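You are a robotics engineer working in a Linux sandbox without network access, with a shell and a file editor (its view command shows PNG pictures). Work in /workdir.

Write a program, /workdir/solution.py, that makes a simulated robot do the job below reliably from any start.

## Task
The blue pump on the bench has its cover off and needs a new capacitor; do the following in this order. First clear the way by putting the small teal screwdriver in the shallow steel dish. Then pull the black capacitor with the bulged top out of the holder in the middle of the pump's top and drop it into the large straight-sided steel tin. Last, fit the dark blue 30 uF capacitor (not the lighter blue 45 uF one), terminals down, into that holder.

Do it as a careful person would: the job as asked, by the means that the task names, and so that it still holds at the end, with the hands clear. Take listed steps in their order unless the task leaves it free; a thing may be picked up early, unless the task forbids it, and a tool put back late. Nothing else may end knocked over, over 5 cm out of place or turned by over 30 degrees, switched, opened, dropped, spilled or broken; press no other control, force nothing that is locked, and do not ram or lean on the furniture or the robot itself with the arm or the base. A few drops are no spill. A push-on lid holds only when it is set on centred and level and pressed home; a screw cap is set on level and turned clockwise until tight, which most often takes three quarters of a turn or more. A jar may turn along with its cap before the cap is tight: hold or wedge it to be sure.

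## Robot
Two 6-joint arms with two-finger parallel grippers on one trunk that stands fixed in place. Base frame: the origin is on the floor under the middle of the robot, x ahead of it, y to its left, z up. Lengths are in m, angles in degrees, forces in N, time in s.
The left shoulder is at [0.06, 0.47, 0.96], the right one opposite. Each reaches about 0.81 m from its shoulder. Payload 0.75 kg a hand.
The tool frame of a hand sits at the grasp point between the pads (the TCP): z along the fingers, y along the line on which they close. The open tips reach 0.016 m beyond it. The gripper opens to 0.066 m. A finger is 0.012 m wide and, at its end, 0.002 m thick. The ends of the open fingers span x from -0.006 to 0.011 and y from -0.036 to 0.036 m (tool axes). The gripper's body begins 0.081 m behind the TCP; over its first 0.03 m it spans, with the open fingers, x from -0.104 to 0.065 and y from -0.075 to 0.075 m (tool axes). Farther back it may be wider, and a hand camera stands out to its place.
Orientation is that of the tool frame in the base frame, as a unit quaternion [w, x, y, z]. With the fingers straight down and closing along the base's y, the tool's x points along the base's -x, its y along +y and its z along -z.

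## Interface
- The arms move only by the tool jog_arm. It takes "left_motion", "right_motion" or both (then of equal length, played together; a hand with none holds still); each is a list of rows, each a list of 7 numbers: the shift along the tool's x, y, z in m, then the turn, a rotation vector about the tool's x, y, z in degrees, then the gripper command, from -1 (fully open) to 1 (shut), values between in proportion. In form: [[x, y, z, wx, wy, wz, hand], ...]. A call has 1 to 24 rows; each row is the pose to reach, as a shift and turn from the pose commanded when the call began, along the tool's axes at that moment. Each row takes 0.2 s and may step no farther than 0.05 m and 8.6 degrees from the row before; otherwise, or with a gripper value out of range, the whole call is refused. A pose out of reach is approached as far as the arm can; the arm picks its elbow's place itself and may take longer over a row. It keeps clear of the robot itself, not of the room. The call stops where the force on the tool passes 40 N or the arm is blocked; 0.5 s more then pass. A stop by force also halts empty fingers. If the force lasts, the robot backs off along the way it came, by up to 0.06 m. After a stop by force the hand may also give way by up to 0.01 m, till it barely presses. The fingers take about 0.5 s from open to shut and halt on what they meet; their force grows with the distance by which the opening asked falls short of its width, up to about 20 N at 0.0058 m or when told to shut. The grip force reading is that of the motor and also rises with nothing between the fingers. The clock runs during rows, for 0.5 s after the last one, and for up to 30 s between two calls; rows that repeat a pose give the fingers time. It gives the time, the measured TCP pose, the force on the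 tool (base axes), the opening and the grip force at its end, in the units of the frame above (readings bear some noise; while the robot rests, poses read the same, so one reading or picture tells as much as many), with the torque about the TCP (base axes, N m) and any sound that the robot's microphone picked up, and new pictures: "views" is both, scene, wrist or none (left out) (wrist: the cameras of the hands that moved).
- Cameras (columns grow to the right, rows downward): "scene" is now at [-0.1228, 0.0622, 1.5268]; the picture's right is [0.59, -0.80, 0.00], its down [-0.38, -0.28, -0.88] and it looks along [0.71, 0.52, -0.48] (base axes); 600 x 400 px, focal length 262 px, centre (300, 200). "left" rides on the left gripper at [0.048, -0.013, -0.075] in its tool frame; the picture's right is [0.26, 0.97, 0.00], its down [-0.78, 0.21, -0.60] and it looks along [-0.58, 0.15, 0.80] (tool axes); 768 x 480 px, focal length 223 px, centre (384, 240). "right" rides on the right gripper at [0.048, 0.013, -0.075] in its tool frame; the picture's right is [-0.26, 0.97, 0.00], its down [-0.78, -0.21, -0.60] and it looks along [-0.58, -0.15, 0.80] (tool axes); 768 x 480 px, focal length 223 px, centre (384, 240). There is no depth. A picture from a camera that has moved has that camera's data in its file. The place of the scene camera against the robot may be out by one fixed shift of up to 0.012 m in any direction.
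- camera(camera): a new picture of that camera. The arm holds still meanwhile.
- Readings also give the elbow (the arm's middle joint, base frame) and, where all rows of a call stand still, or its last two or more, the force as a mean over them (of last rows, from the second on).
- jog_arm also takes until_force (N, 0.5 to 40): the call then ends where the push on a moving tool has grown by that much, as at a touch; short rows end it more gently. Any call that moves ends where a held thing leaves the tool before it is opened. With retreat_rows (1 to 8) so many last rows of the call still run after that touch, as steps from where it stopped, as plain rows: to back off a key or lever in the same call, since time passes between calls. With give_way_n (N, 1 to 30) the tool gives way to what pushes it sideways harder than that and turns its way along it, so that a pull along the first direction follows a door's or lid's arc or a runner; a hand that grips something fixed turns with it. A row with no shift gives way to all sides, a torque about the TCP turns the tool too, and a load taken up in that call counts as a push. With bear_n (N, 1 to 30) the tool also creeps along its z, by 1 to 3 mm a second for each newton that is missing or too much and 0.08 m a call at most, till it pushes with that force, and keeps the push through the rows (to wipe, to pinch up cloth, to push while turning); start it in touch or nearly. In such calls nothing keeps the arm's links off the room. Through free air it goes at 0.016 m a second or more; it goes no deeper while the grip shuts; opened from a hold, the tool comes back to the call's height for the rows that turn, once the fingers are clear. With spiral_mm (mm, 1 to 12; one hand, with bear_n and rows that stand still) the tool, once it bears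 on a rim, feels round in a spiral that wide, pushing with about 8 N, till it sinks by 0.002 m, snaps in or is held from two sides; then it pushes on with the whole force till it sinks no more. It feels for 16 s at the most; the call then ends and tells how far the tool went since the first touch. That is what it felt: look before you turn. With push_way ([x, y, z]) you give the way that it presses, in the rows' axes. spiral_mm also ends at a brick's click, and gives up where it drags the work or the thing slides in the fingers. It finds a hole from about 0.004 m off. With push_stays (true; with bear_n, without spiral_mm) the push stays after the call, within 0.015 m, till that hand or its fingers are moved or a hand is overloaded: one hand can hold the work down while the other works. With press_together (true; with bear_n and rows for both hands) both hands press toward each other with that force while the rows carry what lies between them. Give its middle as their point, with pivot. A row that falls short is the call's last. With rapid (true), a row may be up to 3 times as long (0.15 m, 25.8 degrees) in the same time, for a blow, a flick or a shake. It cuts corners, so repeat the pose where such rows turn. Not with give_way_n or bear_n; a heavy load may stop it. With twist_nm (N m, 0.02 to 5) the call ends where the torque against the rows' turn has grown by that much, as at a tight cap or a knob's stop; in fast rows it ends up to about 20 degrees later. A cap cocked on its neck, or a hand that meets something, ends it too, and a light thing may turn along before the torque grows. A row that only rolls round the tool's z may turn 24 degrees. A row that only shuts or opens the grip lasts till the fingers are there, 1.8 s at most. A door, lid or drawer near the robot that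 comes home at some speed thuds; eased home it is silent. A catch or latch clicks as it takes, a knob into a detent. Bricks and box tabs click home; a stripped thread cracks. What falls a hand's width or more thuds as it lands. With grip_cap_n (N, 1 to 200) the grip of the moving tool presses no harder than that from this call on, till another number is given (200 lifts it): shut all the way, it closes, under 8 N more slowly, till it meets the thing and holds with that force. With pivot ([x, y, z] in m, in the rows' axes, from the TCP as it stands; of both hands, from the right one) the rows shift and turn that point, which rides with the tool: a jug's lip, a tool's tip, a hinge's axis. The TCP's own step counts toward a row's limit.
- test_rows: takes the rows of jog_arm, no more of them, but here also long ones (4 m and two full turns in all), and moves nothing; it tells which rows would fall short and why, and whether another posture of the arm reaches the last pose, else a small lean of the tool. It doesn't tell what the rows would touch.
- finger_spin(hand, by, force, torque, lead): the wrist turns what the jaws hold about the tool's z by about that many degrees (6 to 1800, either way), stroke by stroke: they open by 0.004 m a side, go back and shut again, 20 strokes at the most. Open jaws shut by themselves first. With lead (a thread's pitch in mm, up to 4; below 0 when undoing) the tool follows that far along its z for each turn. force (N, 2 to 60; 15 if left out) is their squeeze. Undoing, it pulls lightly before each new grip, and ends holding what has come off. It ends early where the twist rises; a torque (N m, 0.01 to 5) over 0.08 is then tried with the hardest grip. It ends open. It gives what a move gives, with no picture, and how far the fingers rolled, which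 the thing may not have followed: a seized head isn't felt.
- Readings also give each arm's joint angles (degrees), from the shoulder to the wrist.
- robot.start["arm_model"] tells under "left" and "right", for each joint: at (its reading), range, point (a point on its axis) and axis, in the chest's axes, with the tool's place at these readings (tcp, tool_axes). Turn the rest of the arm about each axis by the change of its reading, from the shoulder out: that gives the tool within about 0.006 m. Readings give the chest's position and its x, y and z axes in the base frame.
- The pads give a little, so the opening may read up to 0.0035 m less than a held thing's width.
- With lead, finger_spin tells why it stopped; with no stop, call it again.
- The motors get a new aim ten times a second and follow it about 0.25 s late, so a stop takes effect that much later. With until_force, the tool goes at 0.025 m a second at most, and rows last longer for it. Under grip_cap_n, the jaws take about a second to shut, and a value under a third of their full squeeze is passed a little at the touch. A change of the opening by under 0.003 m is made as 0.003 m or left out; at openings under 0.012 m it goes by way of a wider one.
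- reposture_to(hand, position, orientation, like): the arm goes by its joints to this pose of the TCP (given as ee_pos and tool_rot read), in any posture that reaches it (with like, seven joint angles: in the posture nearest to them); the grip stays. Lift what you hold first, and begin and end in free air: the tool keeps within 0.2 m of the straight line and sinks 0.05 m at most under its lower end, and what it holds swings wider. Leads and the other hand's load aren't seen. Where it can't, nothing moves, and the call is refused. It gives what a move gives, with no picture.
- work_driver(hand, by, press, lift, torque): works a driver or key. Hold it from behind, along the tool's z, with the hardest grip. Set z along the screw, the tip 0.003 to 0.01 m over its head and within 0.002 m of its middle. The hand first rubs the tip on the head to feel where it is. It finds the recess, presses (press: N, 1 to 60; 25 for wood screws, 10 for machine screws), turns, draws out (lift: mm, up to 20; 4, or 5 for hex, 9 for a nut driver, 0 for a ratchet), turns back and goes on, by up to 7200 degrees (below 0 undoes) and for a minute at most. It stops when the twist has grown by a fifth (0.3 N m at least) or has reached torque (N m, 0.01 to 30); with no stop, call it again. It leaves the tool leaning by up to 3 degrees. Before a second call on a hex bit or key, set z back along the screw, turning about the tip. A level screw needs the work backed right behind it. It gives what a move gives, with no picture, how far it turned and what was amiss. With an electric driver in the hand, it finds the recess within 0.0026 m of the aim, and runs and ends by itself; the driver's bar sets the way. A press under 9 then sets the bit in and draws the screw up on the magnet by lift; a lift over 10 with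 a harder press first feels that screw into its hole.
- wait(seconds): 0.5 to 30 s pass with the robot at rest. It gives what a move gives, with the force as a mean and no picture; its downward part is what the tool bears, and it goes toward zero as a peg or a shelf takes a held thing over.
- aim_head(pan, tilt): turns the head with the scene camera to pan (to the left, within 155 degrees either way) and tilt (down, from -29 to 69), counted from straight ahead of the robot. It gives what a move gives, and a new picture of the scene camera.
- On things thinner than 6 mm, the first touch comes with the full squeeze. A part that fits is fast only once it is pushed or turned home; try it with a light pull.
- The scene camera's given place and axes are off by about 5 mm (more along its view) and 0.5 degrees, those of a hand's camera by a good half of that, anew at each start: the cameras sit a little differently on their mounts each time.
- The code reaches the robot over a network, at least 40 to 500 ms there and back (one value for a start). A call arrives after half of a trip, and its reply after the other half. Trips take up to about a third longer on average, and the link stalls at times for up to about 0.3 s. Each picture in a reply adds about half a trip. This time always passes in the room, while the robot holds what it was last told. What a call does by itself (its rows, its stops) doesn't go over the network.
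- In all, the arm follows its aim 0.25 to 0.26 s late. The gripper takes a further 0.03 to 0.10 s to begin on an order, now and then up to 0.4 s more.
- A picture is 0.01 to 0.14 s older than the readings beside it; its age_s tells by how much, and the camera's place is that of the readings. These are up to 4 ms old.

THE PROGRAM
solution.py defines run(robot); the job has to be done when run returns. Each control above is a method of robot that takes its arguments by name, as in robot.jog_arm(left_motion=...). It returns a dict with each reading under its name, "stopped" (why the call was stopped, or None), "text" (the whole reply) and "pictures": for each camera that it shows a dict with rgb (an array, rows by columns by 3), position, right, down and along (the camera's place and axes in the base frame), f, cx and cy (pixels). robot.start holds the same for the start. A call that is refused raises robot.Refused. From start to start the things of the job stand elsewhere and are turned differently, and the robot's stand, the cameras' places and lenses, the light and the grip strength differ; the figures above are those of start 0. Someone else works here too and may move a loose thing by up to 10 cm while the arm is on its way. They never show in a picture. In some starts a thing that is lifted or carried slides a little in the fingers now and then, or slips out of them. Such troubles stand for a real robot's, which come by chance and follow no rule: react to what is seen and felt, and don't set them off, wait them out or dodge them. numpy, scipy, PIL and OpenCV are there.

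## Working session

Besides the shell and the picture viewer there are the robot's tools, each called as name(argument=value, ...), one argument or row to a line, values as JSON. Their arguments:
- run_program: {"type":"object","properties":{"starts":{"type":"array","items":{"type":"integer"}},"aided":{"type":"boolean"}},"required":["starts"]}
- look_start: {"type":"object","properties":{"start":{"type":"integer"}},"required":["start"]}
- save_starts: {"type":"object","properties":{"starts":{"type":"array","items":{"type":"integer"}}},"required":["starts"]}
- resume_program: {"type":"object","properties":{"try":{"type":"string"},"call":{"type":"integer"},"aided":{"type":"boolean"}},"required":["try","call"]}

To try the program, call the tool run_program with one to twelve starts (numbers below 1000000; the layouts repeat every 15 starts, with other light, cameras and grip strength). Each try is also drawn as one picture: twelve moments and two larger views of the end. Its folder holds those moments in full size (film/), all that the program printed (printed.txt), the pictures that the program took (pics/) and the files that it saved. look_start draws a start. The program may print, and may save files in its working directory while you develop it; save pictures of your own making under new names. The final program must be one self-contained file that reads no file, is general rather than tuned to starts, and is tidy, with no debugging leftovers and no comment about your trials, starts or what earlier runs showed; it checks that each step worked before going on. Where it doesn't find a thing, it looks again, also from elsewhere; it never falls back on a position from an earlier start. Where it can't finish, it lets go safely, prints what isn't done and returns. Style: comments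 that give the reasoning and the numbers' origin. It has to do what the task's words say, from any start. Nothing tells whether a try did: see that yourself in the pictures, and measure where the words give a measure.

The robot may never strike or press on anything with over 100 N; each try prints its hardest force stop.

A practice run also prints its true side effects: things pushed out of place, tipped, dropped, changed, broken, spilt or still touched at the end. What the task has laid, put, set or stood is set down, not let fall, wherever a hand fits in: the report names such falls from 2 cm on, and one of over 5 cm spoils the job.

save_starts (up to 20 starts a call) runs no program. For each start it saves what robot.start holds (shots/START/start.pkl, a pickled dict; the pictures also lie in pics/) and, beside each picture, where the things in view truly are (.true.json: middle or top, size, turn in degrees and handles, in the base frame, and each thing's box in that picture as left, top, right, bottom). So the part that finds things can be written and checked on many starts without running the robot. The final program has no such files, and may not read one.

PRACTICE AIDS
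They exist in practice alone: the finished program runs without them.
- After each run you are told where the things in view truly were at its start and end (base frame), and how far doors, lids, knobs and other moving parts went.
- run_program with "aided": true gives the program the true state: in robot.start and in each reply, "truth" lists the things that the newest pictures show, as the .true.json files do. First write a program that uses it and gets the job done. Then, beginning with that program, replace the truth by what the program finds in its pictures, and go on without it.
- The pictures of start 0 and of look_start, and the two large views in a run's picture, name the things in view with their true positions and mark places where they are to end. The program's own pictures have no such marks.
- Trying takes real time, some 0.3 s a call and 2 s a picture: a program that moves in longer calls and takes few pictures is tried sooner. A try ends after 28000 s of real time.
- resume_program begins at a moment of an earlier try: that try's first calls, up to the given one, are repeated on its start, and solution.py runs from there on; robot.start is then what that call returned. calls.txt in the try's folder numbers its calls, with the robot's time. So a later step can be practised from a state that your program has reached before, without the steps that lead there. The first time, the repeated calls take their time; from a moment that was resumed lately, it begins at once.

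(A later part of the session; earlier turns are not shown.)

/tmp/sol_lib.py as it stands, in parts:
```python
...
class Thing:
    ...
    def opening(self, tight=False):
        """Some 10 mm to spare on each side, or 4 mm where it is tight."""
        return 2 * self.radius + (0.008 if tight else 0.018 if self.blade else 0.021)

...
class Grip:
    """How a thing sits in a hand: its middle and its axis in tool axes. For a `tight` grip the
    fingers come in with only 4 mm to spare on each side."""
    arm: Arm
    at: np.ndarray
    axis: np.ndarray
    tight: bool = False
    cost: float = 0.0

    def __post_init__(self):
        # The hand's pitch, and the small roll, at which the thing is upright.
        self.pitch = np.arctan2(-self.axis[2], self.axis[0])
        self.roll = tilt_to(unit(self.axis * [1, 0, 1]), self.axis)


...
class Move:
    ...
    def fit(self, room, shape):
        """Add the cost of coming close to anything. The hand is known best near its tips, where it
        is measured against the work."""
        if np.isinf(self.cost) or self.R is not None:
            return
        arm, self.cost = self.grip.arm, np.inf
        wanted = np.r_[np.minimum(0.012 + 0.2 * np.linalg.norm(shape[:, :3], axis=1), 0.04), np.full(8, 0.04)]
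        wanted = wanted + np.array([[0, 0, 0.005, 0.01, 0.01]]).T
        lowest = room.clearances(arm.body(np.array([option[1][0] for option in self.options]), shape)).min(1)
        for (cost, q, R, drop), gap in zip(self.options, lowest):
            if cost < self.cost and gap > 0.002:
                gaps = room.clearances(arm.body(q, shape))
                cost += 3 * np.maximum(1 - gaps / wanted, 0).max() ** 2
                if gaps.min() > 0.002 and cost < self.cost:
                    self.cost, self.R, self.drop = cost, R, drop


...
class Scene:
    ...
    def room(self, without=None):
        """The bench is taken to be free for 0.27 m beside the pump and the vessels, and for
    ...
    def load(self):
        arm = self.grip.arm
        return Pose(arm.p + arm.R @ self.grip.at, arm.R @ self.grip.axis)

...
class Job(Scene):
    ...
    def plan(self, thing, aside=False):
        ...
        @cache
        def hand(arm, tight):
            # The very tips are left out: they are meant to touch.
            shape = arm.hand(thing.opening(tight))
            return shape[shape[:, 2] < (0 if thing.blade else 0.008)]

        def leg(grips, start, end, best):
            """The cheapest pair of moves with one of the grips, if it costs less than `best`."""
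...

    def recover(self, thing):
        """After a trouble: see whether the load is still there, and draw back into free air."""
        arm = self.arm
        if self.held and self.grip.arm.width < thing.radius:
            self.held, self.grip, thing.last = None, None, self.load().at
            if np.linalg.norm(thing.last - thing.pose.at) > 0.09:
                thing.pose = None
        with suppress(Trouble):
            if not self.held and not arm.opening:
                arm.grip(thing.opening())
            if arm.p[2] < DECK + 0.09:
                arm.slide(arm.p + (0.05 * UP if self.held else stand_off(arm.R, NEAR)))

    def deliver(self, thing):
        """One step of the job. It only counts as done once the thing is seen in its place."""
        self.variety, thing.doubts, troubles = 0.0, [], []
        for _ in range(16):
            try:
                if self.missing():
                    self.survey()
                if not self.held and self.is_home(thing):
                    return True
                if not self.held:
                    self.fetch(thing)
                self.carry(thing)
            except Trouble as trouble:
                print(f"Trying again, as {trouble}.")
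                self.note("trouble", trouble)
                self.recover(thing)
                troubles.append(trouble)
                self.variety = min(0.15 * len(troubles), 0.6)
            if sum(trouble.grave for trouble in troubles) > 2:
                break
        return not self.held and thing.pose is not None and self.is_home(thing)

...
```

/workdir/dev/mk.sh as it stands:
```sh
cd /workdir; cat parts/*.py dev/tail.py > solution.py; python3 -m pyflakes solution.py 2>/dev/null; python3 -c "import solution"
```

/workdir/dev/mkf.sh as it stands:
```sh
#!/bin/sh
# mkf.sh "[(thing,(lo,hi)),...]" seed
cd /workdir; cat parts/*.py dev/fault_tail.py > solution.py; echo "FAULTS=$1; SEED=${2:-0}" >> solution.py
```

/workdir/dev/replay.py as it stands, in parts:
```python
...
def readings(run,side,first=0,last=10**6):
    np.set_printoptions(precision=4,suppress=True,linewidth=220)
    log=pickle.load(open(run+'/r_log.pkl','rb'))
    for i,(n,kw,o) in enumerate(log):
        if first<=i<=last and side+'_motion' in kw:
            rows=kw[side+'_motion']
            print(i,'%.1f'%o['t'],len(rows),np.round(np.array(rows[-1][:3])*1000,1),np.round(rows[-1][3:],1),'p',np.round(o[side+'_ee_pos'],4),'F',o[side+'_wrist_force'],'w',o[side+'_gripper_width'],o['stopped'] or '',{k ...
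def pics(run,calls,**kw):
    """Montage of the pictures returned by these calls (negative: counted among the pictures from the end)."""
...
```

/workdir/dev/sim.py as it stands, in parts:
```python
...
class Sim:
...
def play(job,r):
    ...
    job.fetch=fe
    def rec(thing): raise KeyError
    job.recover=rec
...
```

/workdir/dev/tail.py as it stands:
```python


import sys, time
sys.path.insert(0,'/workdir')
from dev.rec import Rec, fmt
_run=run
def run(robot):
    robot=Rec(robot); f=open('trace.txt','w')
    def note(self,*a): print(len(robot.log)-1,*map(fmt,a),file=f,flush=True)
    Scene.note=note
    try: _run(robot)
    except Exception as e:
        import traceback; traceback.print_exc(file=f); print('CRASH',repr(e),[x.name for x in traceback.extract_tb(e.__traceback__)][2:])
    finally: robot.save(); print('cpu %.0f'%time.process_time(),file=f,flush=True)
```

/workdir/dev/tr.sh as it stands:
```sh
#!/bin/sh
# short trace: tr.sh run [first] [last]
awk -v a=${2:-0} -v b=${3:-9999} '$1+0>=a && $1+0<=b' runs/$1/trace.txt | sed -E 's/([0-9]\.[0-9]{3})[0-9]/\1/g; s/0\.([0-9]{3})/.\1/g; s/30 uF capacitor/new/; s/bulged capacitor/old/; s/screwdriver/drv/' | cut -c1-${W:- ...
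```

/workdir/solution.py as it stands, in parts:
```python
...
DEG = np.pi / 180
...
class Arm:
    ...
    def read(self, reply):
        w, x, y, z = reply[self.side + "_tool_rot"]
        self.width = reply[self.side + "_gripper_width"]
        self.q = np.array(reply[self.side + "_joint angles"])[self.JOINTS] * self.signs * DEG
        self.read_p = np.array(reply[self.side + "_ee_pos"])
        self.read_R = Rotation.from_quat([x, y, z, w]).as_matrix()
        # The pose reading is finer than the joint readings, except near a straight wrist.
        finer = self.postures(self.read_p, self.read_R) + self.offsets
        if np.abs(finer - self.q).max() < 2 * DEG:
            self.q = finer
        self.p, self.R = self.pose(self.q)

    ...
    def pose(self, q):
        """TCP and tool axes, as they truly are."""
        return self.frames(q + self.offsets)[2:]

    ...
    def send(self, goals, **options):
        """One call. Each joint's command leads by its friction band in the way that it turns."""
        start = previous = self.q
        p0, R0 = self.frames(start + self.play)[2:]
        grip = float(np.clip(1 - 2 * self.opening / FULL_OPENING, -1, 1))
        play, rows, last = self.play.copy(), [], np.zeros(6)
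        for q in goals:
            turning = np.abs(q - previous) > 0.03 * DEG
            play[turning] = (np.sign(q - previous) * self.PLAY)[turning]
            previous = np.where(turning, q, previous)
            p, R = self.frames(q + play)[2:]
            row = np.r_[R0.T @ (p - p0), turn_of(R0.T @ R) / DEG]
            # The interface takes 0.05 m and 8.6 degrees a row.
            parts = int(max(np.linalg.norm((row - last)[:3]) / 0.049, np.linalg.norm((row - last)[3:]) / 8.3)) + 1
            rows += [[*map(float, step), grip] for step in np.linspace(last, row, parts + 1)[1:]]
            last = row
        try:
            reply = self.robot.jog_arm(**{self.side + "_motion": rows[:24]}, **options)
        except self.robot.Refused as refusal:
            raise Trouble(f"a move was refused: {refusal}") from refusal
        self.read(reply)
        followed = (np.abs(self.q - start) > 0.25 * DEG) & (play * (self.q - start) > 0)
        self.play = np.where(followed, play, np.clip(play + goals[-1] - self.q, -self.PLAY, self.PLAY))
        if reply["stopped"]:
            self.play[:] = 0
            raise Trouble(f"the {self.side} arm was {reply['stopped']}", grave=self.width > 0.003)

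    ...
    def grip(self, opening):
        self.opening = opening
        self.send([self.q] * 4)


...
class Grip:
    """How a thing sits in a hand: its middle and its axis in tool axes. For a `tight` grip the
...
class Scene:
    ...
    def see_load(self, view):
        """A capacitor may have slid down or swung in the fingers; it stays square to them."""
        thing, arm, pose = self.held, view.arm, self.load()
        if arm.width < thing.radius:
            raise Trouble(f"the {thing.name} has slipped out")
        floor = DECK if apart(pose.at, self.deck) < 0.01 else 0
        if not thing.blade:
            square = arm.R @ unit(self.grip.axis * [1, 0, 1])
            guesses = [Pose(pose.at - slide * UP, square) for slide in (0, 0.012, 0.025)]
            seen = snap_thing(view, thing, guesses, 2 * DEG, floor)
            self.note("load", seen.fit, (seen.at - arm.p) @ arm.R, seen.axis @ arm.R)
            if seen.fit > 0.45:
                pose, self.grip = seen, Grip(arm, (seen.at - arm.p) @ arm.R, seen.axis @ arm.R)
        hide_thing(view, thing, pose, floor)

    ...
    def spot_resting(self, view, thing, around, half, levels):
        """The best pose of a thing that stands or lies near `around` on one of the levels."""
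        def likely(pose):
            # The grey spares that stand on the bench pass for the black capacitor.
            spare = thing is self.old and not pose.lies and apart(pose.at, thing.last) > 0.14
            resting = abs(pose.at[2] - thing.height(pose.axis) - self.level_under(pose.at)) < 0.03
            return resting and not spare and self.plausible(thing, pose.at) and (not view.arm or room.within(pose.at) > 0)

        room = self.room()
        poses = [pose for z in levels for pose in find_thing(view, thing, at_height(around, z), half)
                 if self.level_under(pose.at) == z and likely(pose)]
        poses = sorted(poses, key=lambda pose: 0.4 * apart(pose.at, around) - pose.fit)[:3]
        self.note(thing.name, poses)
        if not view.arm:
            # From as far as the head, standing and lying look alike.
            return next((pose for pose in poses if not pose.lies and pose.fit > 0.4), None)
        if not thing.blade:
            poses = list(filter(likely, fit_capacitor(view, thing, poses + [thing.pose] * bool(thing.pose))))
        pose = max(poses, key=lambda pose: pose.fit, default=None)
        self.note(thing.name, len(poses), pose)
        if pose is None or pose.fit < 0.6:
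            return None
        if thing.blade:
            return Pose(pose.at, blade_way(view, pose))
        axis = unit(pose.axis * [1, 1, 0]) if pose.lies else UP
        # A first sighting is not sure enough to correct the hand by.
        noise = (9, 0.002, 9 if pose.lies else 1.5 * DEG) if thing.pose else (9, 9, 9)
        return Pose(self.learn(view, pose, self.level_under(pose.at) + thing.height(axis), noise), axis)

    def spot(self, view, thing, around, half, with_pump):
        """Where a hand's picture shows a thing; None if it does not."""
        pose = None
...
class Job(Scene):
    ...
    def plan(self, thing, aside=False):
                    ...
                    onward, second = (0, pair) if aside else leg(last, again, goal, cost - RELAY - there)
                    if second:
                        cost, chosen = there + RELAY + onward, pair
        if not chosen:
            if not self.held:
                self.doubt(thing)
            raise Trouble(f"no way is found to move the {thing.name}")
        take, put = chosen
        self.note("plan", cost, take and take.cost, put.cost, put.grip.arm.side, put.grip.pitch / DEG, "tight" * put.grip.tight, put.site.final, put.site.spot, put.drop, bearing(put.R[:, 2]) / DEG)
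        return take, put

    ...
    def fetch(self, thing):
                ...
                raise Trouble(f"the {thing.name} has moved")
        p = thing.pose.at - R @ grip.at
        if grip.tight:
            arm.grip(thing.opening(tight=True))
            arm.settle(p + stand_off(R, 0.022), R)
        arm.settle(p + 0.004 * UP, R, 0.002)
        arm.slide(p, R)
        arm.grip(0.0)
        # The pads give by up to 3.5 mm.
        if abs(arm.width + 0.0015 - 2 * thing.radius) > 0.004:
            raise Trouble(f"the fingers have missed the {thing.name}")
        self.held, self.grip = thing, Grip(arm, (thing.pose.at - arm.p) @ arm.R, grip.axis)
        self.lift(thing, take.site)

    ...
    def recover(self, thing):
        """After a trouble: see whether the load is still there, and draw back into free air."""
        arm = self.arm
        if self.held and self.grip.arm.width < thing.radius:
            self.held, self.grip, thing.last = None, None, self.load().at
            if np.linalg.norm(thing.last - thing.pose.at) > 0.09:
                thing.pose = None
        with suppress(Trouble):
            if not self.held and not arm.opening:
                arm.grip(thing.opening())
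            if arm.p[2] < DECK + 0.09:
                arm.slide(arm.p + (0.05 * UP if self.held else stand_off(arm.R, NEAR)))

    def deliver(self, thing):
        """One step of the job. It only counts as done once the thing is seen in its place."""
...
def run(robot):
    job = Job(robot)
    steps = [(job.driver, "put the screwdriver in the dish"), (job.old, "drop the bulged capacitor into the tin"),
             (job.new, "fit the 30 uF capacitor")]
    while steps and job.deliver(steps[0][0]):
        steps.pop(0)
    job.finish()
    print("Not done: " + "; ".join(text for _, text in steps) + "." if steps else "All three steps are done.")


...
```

```bash
cd /workdir && cat > /tmp/e2.py <<'EOF'
from dev.ed import sub
sub('60','''    if thing.blade:
        holds = {0.0: 0.0, 0.017: 1.0, -0.014: 1.2, 0.036: 1.6}
    else:
        holds = {0.071 - thing.half: 0.0, **({-0.02: 0.0} if thing.pose.lies else {})}
    pitches = np.arange(-180, 180, 4) * DEG
    return [Grip(arm, [0.002, 0, 0.012 if thing.blade else 0.009 if tight else 0.003] - hold * axis, axis, tight, cost + 1.2 * tight)
            for axis in np.c_[np.cos(pitches), 0 * pitches, -np.sin(pitches)]
            for hold, cost in holds.items() for tight in (False, True)]
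''','''    grips = []
    for pitch, tight in product(np.arange(-180, 180, 4) * DEG, (False, True)):
        axis = np.array([np.cos(pitch), 0, -np.sin(pitch)])
        if thing.blade:
            # Fingers that lean over the handle have to take the shaft farther out to pass it.
            holds = [(0.0, 0), (0.017, 1), (-0.014, 1.2)] + [(0.034 + 0.018 * max(axis[2], 0), 2)] * bool(axis[2] < 0.7)
        else:
            holds = [(0.071 - thing.half, 0)] + [(-0.02, 0)] * thing.pose.lies
        pads = [0.002, 0, 0.012 if thing.blade else 0.009 if tight else 0.003]
        grips += [Grip(arm, pads - hold * axis, axis, tight, cost + 1.2 * tight) for hold, cost in holds]
    return grips
''')
sub('20','''        self.width = reply[self.side + "_gripper_width"]
''','''        self.width = reply[self.side + "_gripper_width"]
        self.shut = self.width < 0.0015
''')
sub('20','grave=self.width > 0.003','grave=not self.shut')
sub('70','''        if arm.width < thing.radius:
''','''        if arm.shut:
''')
sub('70','''        if self.held and self.grip.arm.width < thing.radius:''','''        if self.held and self.grip.arm.shut:''')
sub('70','''        # The pads give by up to 3.5 mm.
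        if abs(arm.width + 0.0015 - 2 * thing.radius) > 0.004:
''','''        # The pads give by up to 3.5 mm, and the screwdriver's shaft is thinner than its handle.
        if arm.shut or not -0.0055 - thing.blade < arm.width - 2 * thing.radius < 0.0025:
''')
sub('70','''put.grip.pitch / DEG, "tight"''','''put.grip.pitch / DEG, put.grip.cost, "tight"''')
EOF
PYTHONPATH=. python3 /tmp/e2.py; sh dev/mk.sh; python3 - <<'EOF'
s=open('/workdir/solution.py').read()
s=s.replace("holds = [(0.0, 0), (0.017, 1), (-0.014, 1.2)] +","holds = [] +").replace("while steps and job.deliver(steps[0][0]):","while len(steps)>2 and job.deliver(steps[0][0]):")
open('/workdir/solution.py','w').write(s)
EOF
```

```text
(no output)
```

run_program(
  starts=[14,4,8,1],
)

```text
start 14: the program ran to its end; ended at 52 s after 25 calls; force stops 5, the hardest at 47 N; side effects: bench pump is still touched; picture: runs/023_start14/film.png
truly, at the start (base frame, m): small screwdriver middle [0.525, -0.029, 1.1], turned 180.0 degrees; nut dish middle [0.444, -0.159, 0.801], turned 179.0 degrees; bulged capacitor middle [0.57, 0.02, 1.094], turned 130.0 degrees; scrap tin middle [0.458, -0.349, 0.825], turned 105.0 degrees; new dark blue thirty microfarad capacitor middle [0.586, -0.268, 0.822], turned -76.0 degrees
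truly, at the end (base frame, m): small screwdriver middle [0.528, -0.034, 1.1], turned 174.0 degrees; nut dish middle [0.444, -0.159, 0.801], turned 179.0 degrees; bulged capacitor middle [0.57, 0.02, 1.094], turned 130.0 degrees; scrap tin middle [0.458, -0.349, 0.825], turned 105.0 degrees; new dark blue thirty microfarad capacitor middle [0.586, -0.268, 0.822], turned -76.0 degrees; blue pump capacitor holder top [0.57, 0.02, 1.049], turned 90.0 degrees; blue submersible pump middle [0.572, 0.059, 0.947], turned 90.0 degrees; blue pump plug middle [0.506, 0.4, 0.95], turned 90.0 degrees; orange breaker lever middle [0.504, 0.71, 0.982], turned to -32.0 degrees (shut -32.0, open 32.0); blue pump cord middle [0.619, 0.2, 0.897]; oil jug middle [0.552, 0.5, 0.838], turned 90.0 degrees; new blue forty-five microfarad capacitor middle [0.75, -0.2, 0.822], turned 0.0 degrees
truly, parts that move: blue pump impeller turns from 0 (shut) to 360 (open) degrees: 0 at the start, 0 to 0 on the way, 0 at the end; orange breaker lever turns from -32 (shut) to 32 (open) degrees: -32 at the start, -32 to -32 on the way, -32 at the end
Trying again, as the right arm was stopped in row 3 (right hand): the force on the tool passed its limit at 40 N (the readings are from after the stop); the commanded pose is now the measured one.
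Trying again, as the right arm was stopped in row 3 (right hand): the force on the tool passed its limit at 40 N (the readings are from after the stop); the commanded pose is now the measured one.
Trying again, as the right arm was stopped in row 3 (right hand): the force on the tool passed its limit at 42 N (the readings are from after the stop); the commanded pose is now the measured one.
Not done: put the screwdriver in the dish; drop the bulged capacitor into the tin; fit the 30 uF capacitor.

start 4: the program ran to its end; ended at 169 s after 102 calls; force stops 2, the hardest at 40 N; side effects: none; picture: runs/023_start4/film.png
truly, at the start (base frame, m): small screwdriver middle [0.525, 0.221, 1.1], turned 180.0 degrees; nut dish middle [0.435, 0.08, 0.801], turned 90.0 degrees; bulged capacitor middle [0.57, 0.27, 1.094], turned 130.0 degrees; scrap tin middle [0.476, -0.132, 0.825], turned -96.0 degrees; new dark blue thirty microfarad capacitor middle [0.575, 0.133, 0.822], turned 116.0 degrees; vice jaw middle [0.47, -0.505, 0.85], slid to 0.0 (shut 0.0, open 0.08); vice screw bar middle [0.47, -0.58, 0.826], turned to -0.0 degrees (shut 0.0, open 200.0); blue submersible pump middle [0.572, 0.309, 0.947], turned 90.0 degrees; blue pump cord middle [0.619, 0.45, 0.897]
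truly, at the end (base frame, m): small screwdriver middle [0.434, 0.08, 0.801], turned 154.0 degrees; nut dish middle [0.435, 0.08, 0.801], turned 90.0 degrees; bulged capacitor middle [0.57, 0.27, 1.094], turned 130.0 degrees; scrap tin middle [0.476, -0.132, 0.825], turned -96.0 degrees; new dark blue thirty microfarad capacitor middle [0.575, 0.133, 0.822], turned 116.0 degrees; vice jaw middle [0.47, -0.505, 0.85], slid to 0.0 (shut 0.0, open 0.08); blue pump cord middle [0.619, 0.45, 0.897]; blue submersible pump middle [0.572, 0.309, 0.947], turned 90.0 degrees; vice screw bar middle [0.47, -0.58, 0.826], turned to -0.0 degrees (shut 0.0, open 200.0)
truly, parts that move: vice jaw slides from 0 (shut) to 80 (open) mm: 0 at the start, 0 to 0 on the way, 0 at the end; vice screw bar turns from 0 (shut) to 200 (open) degrees: -0 at the start, -0 to -0 on the way, -0 at the end; blue pump impeller turns from 0 (shut) to 360 (open) degrees: 0 at the start, 0 to 0 on the way, -0 at the end
Trying again, as the left arm was stopped in row 2 (left hand): the force on the tool passed its limit at 40 N (the readings are from after the stop); the commanded pose is now the measured one.
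Trying again, as the screwdriver has slipped out.
Trying again, as the fingers have missed the screwdriver.
Trying again, as the fingers have missed the screwdriver.
Trying again, as the screwdriver has slipped out.
Not done: drop the bulged capacitor into the tin; fit the 30 uF capacitor.

start 8: the program ran to its end; ended at 113 s after 56 calls; force stops 3, the hardest at 43 N; side effects: none; picture: runs/023_start8/film.png
truly, at the start (base frame, m): small screwdriver middle [0.321, 0.775, 1.1], turned -135.0 degrees; nut dish middle [0.378, 0.617, 0.801], turned 61.0 degrees; bulged capacitor middle [0.318, 0.841, 1.094], turned 175.0 degrees; scrap tin middle [0.478, 0.453, 0.825], turned 165.0 degrees; new dark blue thirty microfarad capacitor middle [0.615, 0.694, 0.822], turned -110.0 degrees
truly, at the end (base frame, m): small screwdriver middle [0.379, 0.616, 0.801], turned -95.0 degrees; nut dish middle [0.378, 0.617, 0.801], turned 61.0 degrees; bulged capacitor middle [0.318, 0.841, 1.094], turned 175.0 degrees; scrap tin middle [0.478, 0.453, 0.825], turned 165.0 degrees; new dark blue thirty microfarad capacitor middle [0.615, 0.694, 0.822], turned -110.0 degrees
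truly, parts that move: blue pump impeller turns from 0 (shut) to 360 (open) degrees: 0 at the start, 0 to 0 on the way, -0 at the end; inner race of the new bearing turns from 0 (shut) to 360 (open) degrees: -0 at the start, -0 to -0 on the way, -0 at the end
Trying again, as the left arm was stopped in row 2 (left hand): the force on the tool passed its limit at 40 N (the readings are from after the stop); the commanded pose is now the measured one.
Trying again, as the left arm was stopped in row 2 (left hand): the force on the tool passed its limit at 43 N (the readings are from after the stop); the commanded pose is now the measured one.
Trying again, as the screwdriver is not where it was.
Not done: drop the bulged capacitor into the tin; fit the 30 uF capacitor.

start 1: the program ran to its end; ended at 70 s after 49 calls; force stops 1, the hardest at 40 N; side effects: none; picture: runs/023_start1/film.png
truly, at the start (base frame, m): small screwdriver middle [0.475, 0.021, 1.1], turned 180.0 degrees; nut dish middle [0.379, -0.133, 0.801], turned 3.0 degrees; bulged capacitor middle [0.52, 0.07, 1.094], turned 130.0 degrees; scrap tin middle [0.406, -0.333, 0.825], turned -50.0 degrees; new dark blue thirty microfarad capacitor middle [0.556, -0.172, 0.822], turned 130.0 degrees; vice jaw middle [0.42, -0.705, 0.85], slid to 0.0 (shut 0.0, open 0.08); blue pump cord middle [0.569, 0.25, 0.897]
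truly, at the end (base frame, m): small screwdriver middle [0.38, -0.136, 0.801], turned 132.0 degrees; nut dish middle [0.379, -0.133, 0.801], turned 3.0 degrees; bulged capacitor middle [0.52, 0.07, 1.094], turned 130.0 degrees; scrap tin middle [0.406, -0.333, 0.825], turned -50.0 degrees; new dark blue thirty microfarad capacitor middle [0.556, -0.172, 0.822], turned 130.0 degrees; vice jaw middle [0.42, -0.705, 0.85], slid to 0.0 (shut 0.0, open 0.08); blue pump cord middle [0.569, 0.25, 0.897]
truly, parts that move: vice jaw slides from 0 (shut) to 80 (open) mm: 0 at the start, 0 to 0 on the way, 0 at the end; blue pump impeller turns from 0 (shut) to 360 (open) degrees: 0 at the start, 0 to 0 on the way, 0 at the end
Trying again, as the left arm was stopped in row 1 (left hand): the force on the tool passed its limit at 40 N (the readings are from after the stop); the commanded pose is now the measured one.
Not done: drop the bulged capacitor into the tin; fit the 30 uF capacitor.
```

```bash
cd /workdir && for r in 14 1 8 4; do echo == $r; W=120 dev/tr.sh 023_start$r | grep -E "plan|troub|slid" | head -12; done; python3 -c "
from dev.replay import *
readings('runs/023_start14','right',10,25)
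readings('runs/023_start1','left',8,20)
"
```

```text
== 14
5 plan 5.25 3.48 1.77 right 136.00 2.00  True [.456 -.166 .792] 0.00 -48.00
9 plan 5.05 3.27 1.78 right 136.00 2.00  True [.456 -.166 .792] 0.00 -48.00
21 trouble the right arm was stopped in row 3 (right hand): the force on the tool passed its limit at 40 N (the readings
21 plan 0.58 None 0.58 right 136.00 0.00  True [.456 -.166 .792] 0.00 -42.00
22 trouble the right arm was stopped in row 3 (right hand): the force on the tool passed its limit at 40 N (the readings
22 plan 0.68 None 0.68 right 136.00 0.00  True [.456 -.166 .792] 0.00 -24.00
23 trouble the right arm was stopped in row 3 (right hand): the force on the tool passed its limit at 42 N (the readings
23 plan 3.90 None 1.40 right 136.00 0.00  False [.414 .087 .780] 0.00 -0.00
== 1
5 plan 5.27 3.57 1.70 left 140.00 2.00  True [.387 -.138 .792] 0.00 -48.00
7 plan 5.30 3.59 1.71 left 140.00 2.00  True [.387 -.138 .792] 0.00 -48.00
13 trouble the left arm was stopped in row 1 (left hand): the force on the tool passed its limit at 40 N (the readings a
14 plan 5.36 3.25 2.11 left 124.00 2.00  True [.387 -.138 .792] 0.00 -48.00
16 plan 5.64 3.82 1.83 left 140.00 2.00  True [.387 -.138 .792] 0.00 -42.00
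33 slid 0.00
33 plan 0.85 None 0.85 left 140.00 0.00  True [.387 -.138 .792] 0.00 -42.00
36 plan 0.61 None 0.61 left 140.00 0.00  True [.380 -.132 .792] 0.00 -48.00
== 8
5 plan 3.53 2.08 1.45 left 148.00 2.00  True [.386 .628 .792] 0.00 78.00
7 plan 3.83 2.29 1.54 left 152.00 2.00  True [.386 .628 .792] 0.00 84.00
21 trouble the left arm was stopped in row 2 (left hand): the force on the tool passed its limit at 40 N (the readings a
22 plan 0.71 None 0.71 left 152.00 0.00  True [.386 .628 .792] 0.00 72.00
23 trouble the left arm was stopped in row 2 (left hand): the force on the tool passed its limit at 43 N (the readings a
25 plan 4.07 2.35 1.72 left 152.00 2.00  True [.386 .628 .792] 0.00 78.00
27 trouble the drv is not where it was
31 plan 3.84 2.25 1.59 left 152.00 2.00  True [.386 .628 .792] 0.00 78.00
34 plan 3.62 1.74 1.88 left 164.00 2.00  True [.386 .628 .792] 0.00 72.00
44 slid 0.00
44 plan 1.08 None 1.08 left 164.00 0.00  True [.386 .628 .792] 0.00 66.00
47 plan 0.87 None 0.87 left 164.00 0.00  True [.383 .615 .792] 0.00 84.00
== 4
5 plan 3.66 2.29 1.37 left 144.00 2.00  True [.429 .075 .792] 0.00 30.00
7 plan 3.54 2.18 1.37 left 144.00 2.00  True [.429 .075 .792] 0.00 30.00
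20 trouble the left arm was stopped in row 2 (left hand): the force on the tool passed its limit at 40 N (the readings a
21 plan 0.52 None 0.52 left 144.00 0.00  True [.429 .075 .792] 0.00 -6.00
24 trouble the drv has slipped out
32 plan 3.91 2.52 1.39 left 144.00 2.00  True [.429 .075 .792] 0.00 18.00
34 plan 3.91 2.51 1.40 left 144.00 2.00  True [.429 .075 .792] 0.00 6.00
41 trouble the fingers have missed the drv
43 plan 3.88 2.50 1.38 left 144.00 2.00  True [.429 .075 .792] 0.00 12.00
45 plan 3.72 2.33 1.39 left 144.00 2.00  True [.429 .075 .792] 0.00 30.00
52 trouble the fingers have missed the drv
54 plan 4.06 2.62 1.44 left 144.00 2.00  True [.429 .075 .792] 0.00 24.00
10 31.6 2 [-9.  14.8 72.7] [-3.2  2.3 -4.4  0. ] p [ 0.4773 -0.051   1.1568] F [0.6, 1.9, 5.3] w 0.0321  
12 34.2 4 [-5.4 -5.9 37.1] [0.1 0.9 0.2 0. ] p [ 0.4976 -0.0357  1.1232] F [-6.1, -6.0, -1.1] w 0.0321  
14 36.8 1 [-2.1 -1.5 11.6] [-0.5  0.   0.4  0. ] p [ 0.5067 -0.0327  1.1118] F [-14.8, -19.1, -8.0] w 0.0321  
15 37.8 1 [  5.1  -1.7 -17. ] [0.7 0.6 0.2 0. ] p [ 0.5048 -0.0314  1.1119] F [15.0, 16.8, 5.2] w 0.0321  
16 39.1 1 [ 1.6 -2.1 -2.1] [0.9 0.3 0.4 0. ] p [ 0.5013 -0.0287  1.1121] F [7.3, 10.7, 1.0] w 0.0321  
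17 40.1 1 [-3.7  3.4 12.9] [-1.6 -0.4 -0.4  0. ] p [ 0.5028 -0.0315  1.1168] F [-12.4, -18.4, -10.6] w 0.0321  
18 41.1 1 [-5.8  0.7  6. ] [ 0.1 -0.8 -0.7  0. ] p [ 0.5045 -0.0316  1.116 ] F [2.3, 5.5, 6.9] w 0.0321  
19 42.2 1 [  6.9  -1.3 -13.8] [1.  1.4 0.4 0. ] p [ 0.5031 -0.0304  1.1136] F [11.7, 13.5, 7.1] w 0.0321  
20 44.0 4 [0. 0. 0.] [0. 0. 0. 1.] p [ 0.506  -0.0349  1.1139] F [5.8, 5.8, 2.3] w 0.0095  
21 45.6 3 [13.6 -4.6 -6.6] [-1.1 -1.2  0.1  1. ] p [ 0.5082 -0.0356  1.1161] F [13.4, 18.0, 14.9] w 0.0086 stopped in row 3 (right hand): the force on the tool passed its limit at 40 N (the readings are from after the stop); the commanded pose is now the measured one 
22 47.1 3 [ 42.5  57.3 -58.1] [-0.4 -0.2  0.6  1. ] p [ 0.508  -0.0359  1.1159] F [-0.3, -3.5, -5.2] w 0.0086 stopped in row 3 (right hand): the force on the tool passed its limit at 40 N (the readings are from after the stop); the commanded pose is now the measured one 
23 48.5 3 [ 40.5  57.1 -59.7] [-0.4 -0.2  0.6  1. ] p [ 0.508  -0.0359  1.1156] F [-10.4, -16.8, -15.1] w 0.0086 stopped in row 3 (right hand): the force on the tool passed its limit at 42 N (the readings are from after the stop); the commanded pose is now the measured one 
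24 50.1 3 [ 30.6   3.5 -91.8] [0.1 1.  1.5 1. ] p [ 0.5063 -0.0368  1.1165] F [5.7, 7.0, 5.5] w 0.0095 stopped in row 3 (right hand): the force on the tool passed its limit at 46 N (the readings are from after the stop); the commanded pose is now the measured one 
25 51.4 14 [ -31.9  393.5 -222. ] [-13.3   1.2  48.6   1. ] p [ 0.5058 -0.0371  1.1153] F [0.9, -3.1, -12.4] w 0.0097 stopped in row 2 (right hand): the force on the tool passed its limit at 47 N (the readings are from after the stop); the commanded pose is now the measured one 
8 18.2 2 [-7.  -8.3 70.5] [ 1.   0.6 -0.6  0. ] p [0.4273 0.0473 1.1531] F [2.1, -4.6, 8.4] w 0.0319  
10 20.2 4 [-7.1 -3.  40.7] [-0.4 -0.3  0.7  0. ] p [0.4469 0.0367 1.1194] F [0.7, -3.6, 7.8] w 0.0319  
12 21.9 2 [-1.4 -0.1 12.5] [-0.4 -0.2  0.   0. ] p [0.4475 0.0356 1.1189] F [-20.4, 21.5, 2.0] w 0.0304  
13 23.0 1 [2.9 0.7 8.4] [-0.   0.6 -0.4  0. ] p [0.4489 0.0327 1.1223] F [2.4, -4.5, 6.2] w 0.0315 stopped in row 1 (left hand): the force on the tool passed its limit at 40 N (the readings are from after the stop); the commanded pose is now the measured one 
14 24.6 5 [ 14.6   6.7 -67.3] [-0.8  0.8 -0.2  0. ] p [0.4256 0.049  1.1649] F [0.2, 0.9, -10.6] w 0.0319  
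15 27.1 5 [-29.4  26.9 -46.4] [14.9 15.9  7.9 -1. ] p [0.3647 0.0381 1.195 ] F [8.8, -20.6, 10.0] w 0.0661  
17 31.1 5 [ -7.8 -27.   91.6] [-16.9 -18.8  -3.6   0. ] p [0.436  0.0596 1.1506] F [0.3, -0.9, 3.7] w 0.0319  
18 32.0 1 [ 5.8  8.2 -6.3] [-1.5  1.  -0.2  0. ] p [0.4358 0.0569 1.1564] F [-10.9, 13.8, -10.2] w 0.0319  
20 34.1 4 [-16.4  -4.7  44.3] [ 1.1 -0.6  0.3  0. ] p [0.4484 0.0419 1.1232] F [1.6, -1.0, 6.4] w 0.0319  
```

```bash
cd /workdir && python3 -c "
from dev.replay import *
for r in ('4','8','1'):
  print(r)
  log=pickle.load(open('runs/023_start%s/r_log.pkl'%r,'rb'))
  print([(i,o['left_gripper_width'],o['left_gripper_force']) for i,(n,kw,o) in enumerate(log) if 'left_motion' in kw and kw['left_motion'][-1][6]==1])
pics('runs/023_start4',[22,34,38,45,70,-5],cols=3,crop=(184,100,584,400),scale=1.3)
"; W=120 dev/tr.sh 023_start4 54 | grep -E "plan|troub|slid"
```

```text
4
[(17, 0.0139, 32.7), (18, 0.0084, 33.4), (19, 0.0088, 33.4), (20, 0.0086, 32.8), (21, 0.0, 25.9), (22, 0.0, 25.6), (23, 0.0, 25.8), (41, 0.0223, 33.1), (52, 0.0166, 33.3), (65, 0.0143, 33.5), (66, 0.0147, 33.0), (67, 0.0, 25.2), (68, 0.0, 25.1), (69, 0.0, 25.9), (83, 0.0048, 33.2), (84, 0.0048, 33.0), (86, 0.0046, 33.0), (87, 0.0046, 33.1), (88, 0.0046, 32.9), (90, 0.0046, 33.2), (91, 0.0046, 32.5), (92, 0.0048, 32.8), (93, 0.0048, 32.7), (95, 0.0048, 33.5), (96, 0.0048, 33.1)]
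8
[(18, 0.0151, 33.0), (19, 0.0149, 33.0), (20, 0.0081, 33.2), (21, 0.0079, 33.2), (22, 0.0076, 33.1), (23, 0.0, 22.5), (41, 0.005, 33.3), (42, 0.005, 32.8), (43, 0.005, 33.1), (45, 0.005, 33.2), (46, 0.005, 32.7), (48, 0.005, 33.4), (50, 0.005, 32.8), (51, 0.005, 33.2)]
1
[(29, 0.0049, 24.5), (30, 0.0049, 24.0), (31, 0.0049, 23.8), (32, 0.0049, 24.0), (34, 0.0049, 23.8), (35, 0.0049, 23.8), (37, 0.0049, 23.6), (39, 0.0049, 23.6), (40, 0.0049, 24.0), (41, 0.0049, 23.5), (42, 0.0049, 24.0)]
54 plan 4.06 2.62 1.44 left 144.00 2.00  True [.429 .075 .792] 0.00 24.00
56 plan 3.97 2.19 1.78 left 136.00 2.00  True [.429 .075 .792] 0.00 30.00
70 trouble the drv has slipped out
72 plan 4.17 2.24 1.93 left 136.00 2.00  True [.429 .075 .792] 0.00 24.00
74 plan 4.18 2.76 1.42 left 148.00 2.00  True [.429 .075 .792] 0.00 -18.00
85 slid 0.00
85 plan 0.63 None 0.63 left 148.00 0.00  True [.429 .075 .792] 0.00 -66.00
89 plan 0.59 None 0.59 left 148.00 0.00  True [.439 .094 .792] 0.00 -24.00Traceback (most recent call last):
  File "<string>", line 7, in <module>
    pics('runs/023_start4',[22,34,38,45,70,-5],cols=3,crop=(184,100,584,400),scale=1.3)
    ~~~~^^^^^^^^^^^^^^^^^^^^^^^^^^^^^^^^^^^^^^^^^^^^^^^^^^^^^^^^^^^^^^^^^^^^^^^^^^^^^^^
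  File "/workdir/dev/replay.py", line 42, in pics
    a=np.array(list(log[c][2]['pictures'].values())[0]['rgb']).copy()
               ~~~~~~~~~~~~~~~~~~~~~~~~~~~~~~~~~~~~^^^
IndexError: list index out of range
```

```bash
cd /workdir && cat > /tmp/e2.py <<'EOF'
from dev.ed import sub
sub('60','''    fingers come in with only 4 mm to spare on each side."""''','''    fingers come in with only 4 mm to spare on each side. `width` is what they read once shut on it."""''')
sub('60','''    cost: float = 0.0
''','''    cost: float = 0.0
    width: float = 0.0
''')
sub('60','''            # Fingers that lean over the handle have to take the shaft farther out to pass it.
            holds = [(0.0, 0), (0.017, 1), (-0.014, 1.2)] + [(0.034 + 0.018 * max(axis[2], 0), 2)] * bool(axis[2] < 0.7)
        else:
            holds = [(0.071 - thing.half, 0)] + [(-0.02, 0)] * thing.pose.lies
        pads = [0.002, 0, 0.012 if thing.blade else 0.009 if tight else 0.003]
        grips += [Grip(arm, pads - hold * axis, axis, tight, cost + 1.2 * tight) for hold, cost in holds]
''','''            holds = [(0.0, 0, 0.0127), (0.017, 1, 0.012), (-0.014, 1.2, 0.012)]
            # Wide fingers could take in a stud along with the shaft. Those that lean over the
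            # handle have to take the shaft farther out.
            holds += [(0.034 + 0.018 * max(axis[2], 0), 2, 0.005)] * bool(tight and axis[2] < 0.7)
        else:
            holds = [(0.071 - thing.half, 0, 0.0385)] + [(-0.02, 0, 0.0385)] * thing.pose.lies
        pads = [0.002, 0, 0.012 if thing.blade else 0.009 if tight else 0.003]
        grips += [Grip(arm, pads - hold * axis, axis, tight, cost + 1.2 * tight, width) for hold, cost, width in holds]
''')
sub('70','''        # The pads give by up to 3.5 mm, and the screwdriver's shaft is thinner than its handle.
        if arm.shut or not -0.0055 - thing.blade < arm.width - 2 * thing.radius < 0.0025:
''','''        if abs(arm.width - grip.width) > 0.002 + 0.05 * grip.width:
''')
sub('70','''        @cache
        def hand(arm, tight):
            # The very tips are left out: they are meant to touch.
            shape = arm.hand(thing.opening(tight))
            return shape[shape[:, 2] < (0 if thing.blade else 0.008)]
''','''        @cache
        def hand(arm, tight):
            return arm.hand(thing.opening(tight))
''')
sub('60','''        """Add the cost of coming close to anything. The hand is known best near its tips, where it
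        is measured against the work."""
''','''        """Add the cost of coming close to anything. The hand is known best near its tips, where it
        is measured against the work. They may touch what the thing rests on, so they count as 1 cm higher."""
        def clearances(q):
            body = arm.body(q, shape)
            body[:, :len(shape), 2] += 0.01 * (shape[:, 2] > 0)
            return room.clearances(body)

''')
sub('60','''room.clearances(arm.body(np.array([option[1][0] for option in self.options]), shape)).min(1)''','''clearances(np.array([option[1][0] for option in self.options])).min(1)''')
sub('60','''gaps = room.clearances(arm.body(q, shape))''','''gaps = clearances(q)''')
sub('70','''    def recover(self, thing):
        """After a trouble: see whether the load is still there, and draw back into free air."""
        arm = self.arm
        if self.held and self.grip.arm.shut:
''','''    def recover(self, thing, trouble):
        """After a trouble: see whether the load is still there, give up one that is stuck where
        it lay, and draw back into free air."""
        arm = self.arm
        if self.held and (self.grip.arm.shut or trouble.grave and np.linalg.norm(self.load().at - thing.pose.at) < 0.015):
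''')
sub('70','self.recover(thing)','self.recover(thing, trouble)')
sub('dev/sim.py','def rec(thing): raise KeyError','def rec(thing,t): raise KeyError(t)')
EOF
PYTHONPATH=. python3 /tmp/e2.py; python3 -m dev.sim
```

```text
0 scr l 60/49>102/59 1.7+0.3 d0 g35 | bul l 72/40>-84/40 0.6+0.8 d30 g33 | 30  l 102/35>72/35 0.8+0.2 d0 g26 out -0.13 rows 284 cpu 4
1 scr l 0/29>-47/49 3.3+1.2 d0 g24[ 0 -3 -7] | bul l -24/35>42/35 0.7+0.1 via [0.37 0.15] | bul r 36/44>-66/44 0.8+0.8 d30 g27 | 30  r -18/40>36/40 0.9+0.3 via [0.37 0.15] | 30  l 42/31>-59/31 0.7+0.4 d0 g22[ 0 -3 -7] out -0.15 rows 503 cpu 12
2 scr l 4/46>-24/56 1.5+0.4 d0 g31 | bul l -24/31>-54/31 0.7+1.4 d50 g22[ 0 -4 -7] | 30  r 66/35>36/35 0.9+0.3 via [0.37 0.13] | 30  l 42/35>-59/35 0.7+0.3 d0 g22[ -2  -6 -10] out -0.16 rows 474 cpu 8
3 scr l 0/29>-42/49 3.3+1.2 d0 g24[ 0 -3 -7] | bul l -24/35>42/35 0.7+0.1 via [0.37 0.15] | bul r 36/44>-59/44 0.8+0.8 d30 g27 | 30  r -18/44>42/44 1.0+0.4 via [0.37 0.15] | 30  l 42/31>-59/31 0.7+0.4 d0 g22[ 0 -3 -7] out -0.15 rows 501 cpu 21
4 scr l 4/49>29/59 1.1+0.3 d0 g33 | bul l 24/35>-66/35 0.7+1.2 d30 g27 | 30  l 29/35>-59/35 1.6+0.3 d0 g19[ -8   0 -12] out -0.12 rows 366 cpu 4
5 scr l 60/49>108/59 1.7+0.3 d0 g35 | bul l 72/40>90/40 0.6+0.8 d30 g33 | 30  l 0/44>72/44 1.5+0.3 d0 g22[ -2  -6 -10] out -0.15 rows 317 cpu 5
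6 scr l 4/46>-18/56 1.4+0.4 d0 g31 | bul l -12/40>-48/40 0.6+0.9 d30 g30 | 30  l 12/31>-59/31 2.7+0.4 d0 g8[ -8   0 -12] out -0.15 rows 287 cpu 5
7 scr l 49/58>96/67 0.8+0.4 d0 g37 | bul l 96/40>-78/40 0.7+0.8 d30 g31 | 30  l 78/40>18/40 0.9+0.2 d0 g24[ -8   0 -12] out -0.13 rows 284 cpu 4
8 scr l 60/49>78/59 1.7+0.4 d0 g35 | bul l 72/40>-90/40 0.6+0.8 d30 g33 | 30  l 84/35>72/35 0.8+0.2 d0 g26 out -0.16 rows 280 cpu 4
9 scr l 4/58>-78/67 0.8+0.4 d0 g37 | bul l -6/44>-78/44 0.7+0.8 d30 g35 | 30  l -18/44>-59/44 1.0+0.3 d0 g23[ -8   0 -12] out -0.14 rows 234 cpu 3
10 scr l 49/58>47/67 1.0+0.4 d0 g37 | bul l 59/40>66/40 0.6+0.8 d30 g30 | 30  l 36/44>24/44 1.1+0.3 d0 g22[ -8   0 -12] out -0.11 rows 308 cpu 3
11 scr l 49/58>90/67 0.8+0.4 d0 g37 | bul l 96/40>72/40 0.7+0.8 d30 g31 | 30  l 90/40>18/40 0.9+0.2 d0 g25 out -0.16 rows 275 cpu 4
12 scr l 4/46>-36/56 1.5+0.4 d0 g31 | bul l -18/40>42/40 0.6+0.1 via [0.37 0.13] | bul r 90/44>-54/44 0.8+0.8 d30 g30 | 30  l -6/44>-54/44 1.2+0.4 d0 g22[ -2  -6 -10] out -0.15 rows 423 cpu 8
13 scr l 55/49>90/59 1.2+0.3 d0 g33 | bul l 66/40>-72/40 0.6+0.8 d30 g31 | 30  l 0/48>66/48 1.2+0.5 d0 g32 out -0.10 rows 265 cpu 5
14 scr r 14/33>-47/53 2.7+1.1 d0 g22[ 0 -3 -7] | bul r 36/15>-59/31 3.4+1.3 d30 g3[ -2   2 -10] | 30  r -42/40>36/40 0.9+0.3 via [0.42 0.13] | 30  l 36/24>-29/24 1.6+1.5 d0 g11[ 0 -3 -7] out -0.16 rows 451 cpu 12
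```

```bash
cd /workdir && sh dev/mkf.sh "[(1,(0.06,0.5)),(2,(0.03,0.45))]" 0
```

```text
(no output)
```

run_program(
  starts=[0,9,7,6],
)

```text
start 0: the program ran to its end; ended at 367 s after 142 calls; force stops 0; side effects: bench pump capacitor on the floor; picture: runs/024_start0/film.png
truly, at the start (base frame, m): small screwdriver middle [0.321, 0.775, 1.1], turned -135.0 degrees; nut dish middle [0.375, 0.585, 0.801], turned -53.0 degrees; bulged capacitor middle [0.318, 0.841, 1.094], turned 175.0 degrees; scrap tin middle [0.53, 0.479, 0.825], turned -46.0 degrees; new dark blue thirty microfarad capacitor middle [0.532, 0.788, 0.822], turned -93.0 degrees; blue submersible pump middle [0.292, 0.87, 0.947], turned 135.0 degrees; blue pump cord middle [0.226, 1.003, 0.897]; blue pump plug middle [0.005, 1.065, 0.95], turned 135.0 degrees
truly, at the end (base frame, m): small screwdriver middle [0.372, 0.583, 0.801], turned 145.0 degrees; nut dish middle [0.375, 0.585, 0.801], turned -53.0 degrees; bulged capacitor middle [0.095, 0.412, 0.02], turned -31.0 degrees; scrap tin middle [0.53, 0.479, 0.825], turned -46.0 degrees; new dark blue thirty microfarad capacitor middle [0.532, 0.788, 0.822], turned -93.0 degrees; blue pump capacitor holder top [0.318, 0.841, 1.049], turned 135.0 degrees
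truly, parts that move: blue pump impeller turns from 0 (shut) to 360 (open) degrees: 0 at the start, 0 to 0 on the way, 0 at the end
FAULTS [(1, 0.097), (2, 0.391)]
Trying again, as the left arm was stopped in row 2 (left hand): the held thing left the tool; the commanded pose is now the measured one.
Trying again, as the left arm was stopped: FAULT.
Trying again, as no way is found to move the bulged capacitor.
Trying again, as no way is found to move the bulged capacitor.
Trying again, as the search did not find the bulged capacitor.
Trying again, as no way is found to move the bulged capacitor.
Trying again, as the search did not find the bulged capacitor.
Trying again, as the search did not find the bulged capacitor.
Not done: drop the bulged capacitor into the tin; fit the 30 uF capacitor.

start 9: the program ran to its end; ended at 241 s after 119 calls; force stops 0; side effects: new cap is still touched; picture: runs/024_start9/film.png
truly, at the start (base frame, m): small screwdriver middle [0.475, 0.221, 1.1], turned 180.0 degrees; nut dish middle [0.369, 0.075, 0.801], turned -165.0 degrees; bulged capacitor middle [0.52, 0.27, 1.094], turned 130.0 degrees; scrap tin middle [0.399, -0.112, 0.825], turned 71.0 degrees; new dark blue thirty microfarad capacitor middle [0.568, 0.01, 0.822], turned -115.0 degrees; vice jaw middle [0.42, -0.505, 0.85], slid to 0.0 (shut 0.0, open 0.08); vice screw bar middle [0.42, -0.58, 0.826], turned to -0.0 degrees (shut 0.0, open 200.0); blue submersible pump middle [0.522, 0.309, 0.947], turned 90.0 degrees; blue pump cord middle [0.569, 0.45, 0.897]
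truly, at the end (base frame, m): small screwdriver middle [0.37, 0.073, 0.801], turned 160.0 degrees; nut dish middle [0.369, 0.075, 0.801], turned -165.0 degrees; bulged capacitor middle [0.42, -0.112, 0.804], turned -120.0 degrees; scrap tin middle [0.407, -0.118, 0.825], turned 70.0 degrees; new dark blue thirty microfarad capacitor middle [0.427, 0.487, 1.184], turned 61.0 degrees; vice jaw middle [0.42, -0.505, 0.85], slid to 0.0 (shut 0.0, open 0.08); blue pump cord middle [0.569, 0.45, 0.897]; blue submersible pump middle [0.522, 0.309, 0.947], turned 90.0 degrees; vice screw bar middle [0.42, -0.58, 0.826], turned to -0.0 degrees (shut 0.0, open 200.0)
truly, parts that move: vice jaw slides from 0 (shut) to 80 (open) mm: 0 at the start, 0 to 0 on the way, 0 at the end; vice screw bar turns from 0 (shut) to 200 (open) degrees: -0 at the start, -0 to -0 on the way, -0 at the end; blue pump impeller turns from 0 (shut) to 360 (open) degrees: 0 at the start, 0 to 0 on the way, 0 at the end; inner race of the new bearing turns from 0 (shut) to 360 (open) degrees: -0 at the start, -0 to -0 on the way, -0 at the end
FAULTS [(1, 0.08), (2, 0.093)]
Trying again, as the left arm was stopped: FAULT.
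Trying again, as the pump's top is not seen.
Trying again, as the left arm was stopped: FAULT.
Trying again, as the spot on the bench is not free.
Trying again, as the spot on the bench is not free.
Trying again, as no way is found to move the 30 uF capacitor.
Trying again, as no way is found to move the 30 uF capacitor.
Trying again, as no way is found to move the 30 uF capacitor.
Trying again, as no way is found to move the 30 uF capacitor.
Trying again, as no way is found to move the 30 uF capacitor.
Trying again, as no way is found to move the 30 uF capacitor.
Trying again, as no way is found to move the 30 uF capacitor.
Trying again, as no way is found to move the 30 uF capacitor.
Trying again, as no way is found to move the 30 uF capacitor.
Trying again, as no way is found to move the 30 uF capacitor.
Trying again, as no way is found to move the 30 uF capacitor.
Trying again, as no way is found to move the 30 uF capacitor.
Trying again, as no way is found to move the 30 uF capacitor.
Not done: fit the 30 uF capacitor.

start 7: the program ran to its end; ended at 251 s after 159 calls; force stops 0; side effects: none; picture: runs/024_start7/film.png
truly, at the start (base frame, m): small screwdriver middle [0.392, 0.705, 1.1], turned -135.0 degrees; nut dish middle [0.428, 0.541, 0.801], turned 135.0 degrees; bulged capacitor middle [0.389, 0.771, 1.094], turned 175.0 degrees; scrap tin middle [0.604, 0.417, 0.825], turned -47.0 degrees; new dark blue thirty microfarad capacitor middle [0.576, 0.675, 0.822], turned -158.0 degrees; blue submersible pump middle [0.363, 0.8, 0.947], turned 135.0 degrees
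truly, at the end (base frame, m): small screwdriver middle [0.425, 0.54, 0.801], turned -80.0 degrees; nut dish middle [0.427, 0.541, 0.801], turned 135.0 degrees; bulged capacitor middle [0.521, 0.473, 0.8], turned -47.0 degrees; scrap tin middle [0.608, 0.413, 0.825], turned -46.0 degrees; new dark blue thirty microfarad capacitor middle [0.391, 0.77, 1.091], turned -5.0 degrees; blue submersible pump middle [0.363, 0.8, 0.947], turned 135.0 degrees
truly, parts that move: blue pump impeller turns from 0 (shut) to 360 (open) degrees: 0 at the start, 0 to 0 on the way, 0 at the end; inner race of the new bearing turns from 0 (shut) to 360 (open) degrees: -0 at the start, -0 to -0 on the way, -0 at the end; vice jaw slides from 0 (shut) to 80 (open) mm: 0 at the start, 0 to 0 on the way, 0 at the end
FAULTS [(1, 0.486), (2, 0.353)]
Trying again, as the left arm was stopped: FAULT.
Trying again, as the bulged capacitor has moved.
Trying again, as the left arm was stopped: FAULT.
All three steps are done.

start 6: the program ran to its end; ended at 347 s after 132 calls; force stops 0; side effects: none; picture: runs/024_start6/film.png
truly, at the start (base frame, m): small screwdriver middle [0.525, 0.171, 1.1], turned 180.0 degrees; nut dish middle [0.459, 0.029, 0.801], turned -93.0 degrees; bulged capacitor middle [0.57, 0.22, 1.094], turned 130.0 degrees; scrap tin middle [0.419, -0.146, 0.825], turned 70.0 degrees; new dark blue thirty microfarad capacitor middle [0.608, 0.075, 0.822], turned -82.0 degrees; vice jaw middle [0.47, -0.555, 0.85], slid to 0.0 (shut 0.0, open 0.08); vice screw bar middle [0.47, -0.63, 0.826], turned to -0.0 degrees (shut 0.0, open 200.0); blue pump cord middle [0.619, 0.4, 0.897]; blue submersible pump middle [0.572, 0.259, 0.947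], turned 90.0 degrees
truly, at the end (base frame, m): small screwdriver middle [0.453, 0.058, 0.801], turned -178.0 degrees; nut dish middle [0.455, 0.023, 0.801], turned -98.0 degrees; bulged capacitor middle [0.571, 0.083, 0.8], turned -6.0 degrees; scrap tin middle [0.419, -0.146, 0.825], turned 70.0 degrees; new dark blue thirty microfarad capacitor middle [0.611, 0.075, 0.822], turned -82.0 degrees; blue pump capacitor holder top [0.57, 0.22, 1.049], turned 90.0 degrees; blue pump plug middle [0.506, 0.6, 0.95], turned 90.0 degrees; blue pump cord middle [0.619, 0.4, 0.897]; vice jaw middle [0.47, -0.555, 0.85], slid to 0.0 (shut 0.0, open 0.08); blue submersible pump middle [0.572, 0.259, 0.947], turned 90.0 degrees; vice screw bar middle [0.47, -0.63, 0.826], turned to -0.0 degrees (shut 0.0, open 200.0)
truly, parts that move: vice jaw slides from 0 (shut) to 80 (open) mm: 0 at the start, 0 to 0 on the way, 0 at the end; vice screw bar turns from 0 (shut) to 200 (open) degrees: -0 at the start, -0 to -0 on the way, -0 at the end; blue pump impeller turns from 0 (shut) to 360 (open) degrees: 0 at the start, 0 to 0 on the way, 0 at the end
FAULTS [(1, 0.279), (2, 0.181)]
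Trying again, as the screwdriver has moved.
Trying again, as the left arm was stopped: FAULT.
Trying again, as no way is found to move the bulged capacitor.
Trying again, as the search did not find the bulged capacitor.
Trying again, as the bulged capacitor is not where it was.
Trying again, as the search did not find the bulged capacitor.
Trying again, as the search did not find the bulged capacitor.
Not done: drop the bulged capacitor into the tin; fit the 30 uF capacitor.
```

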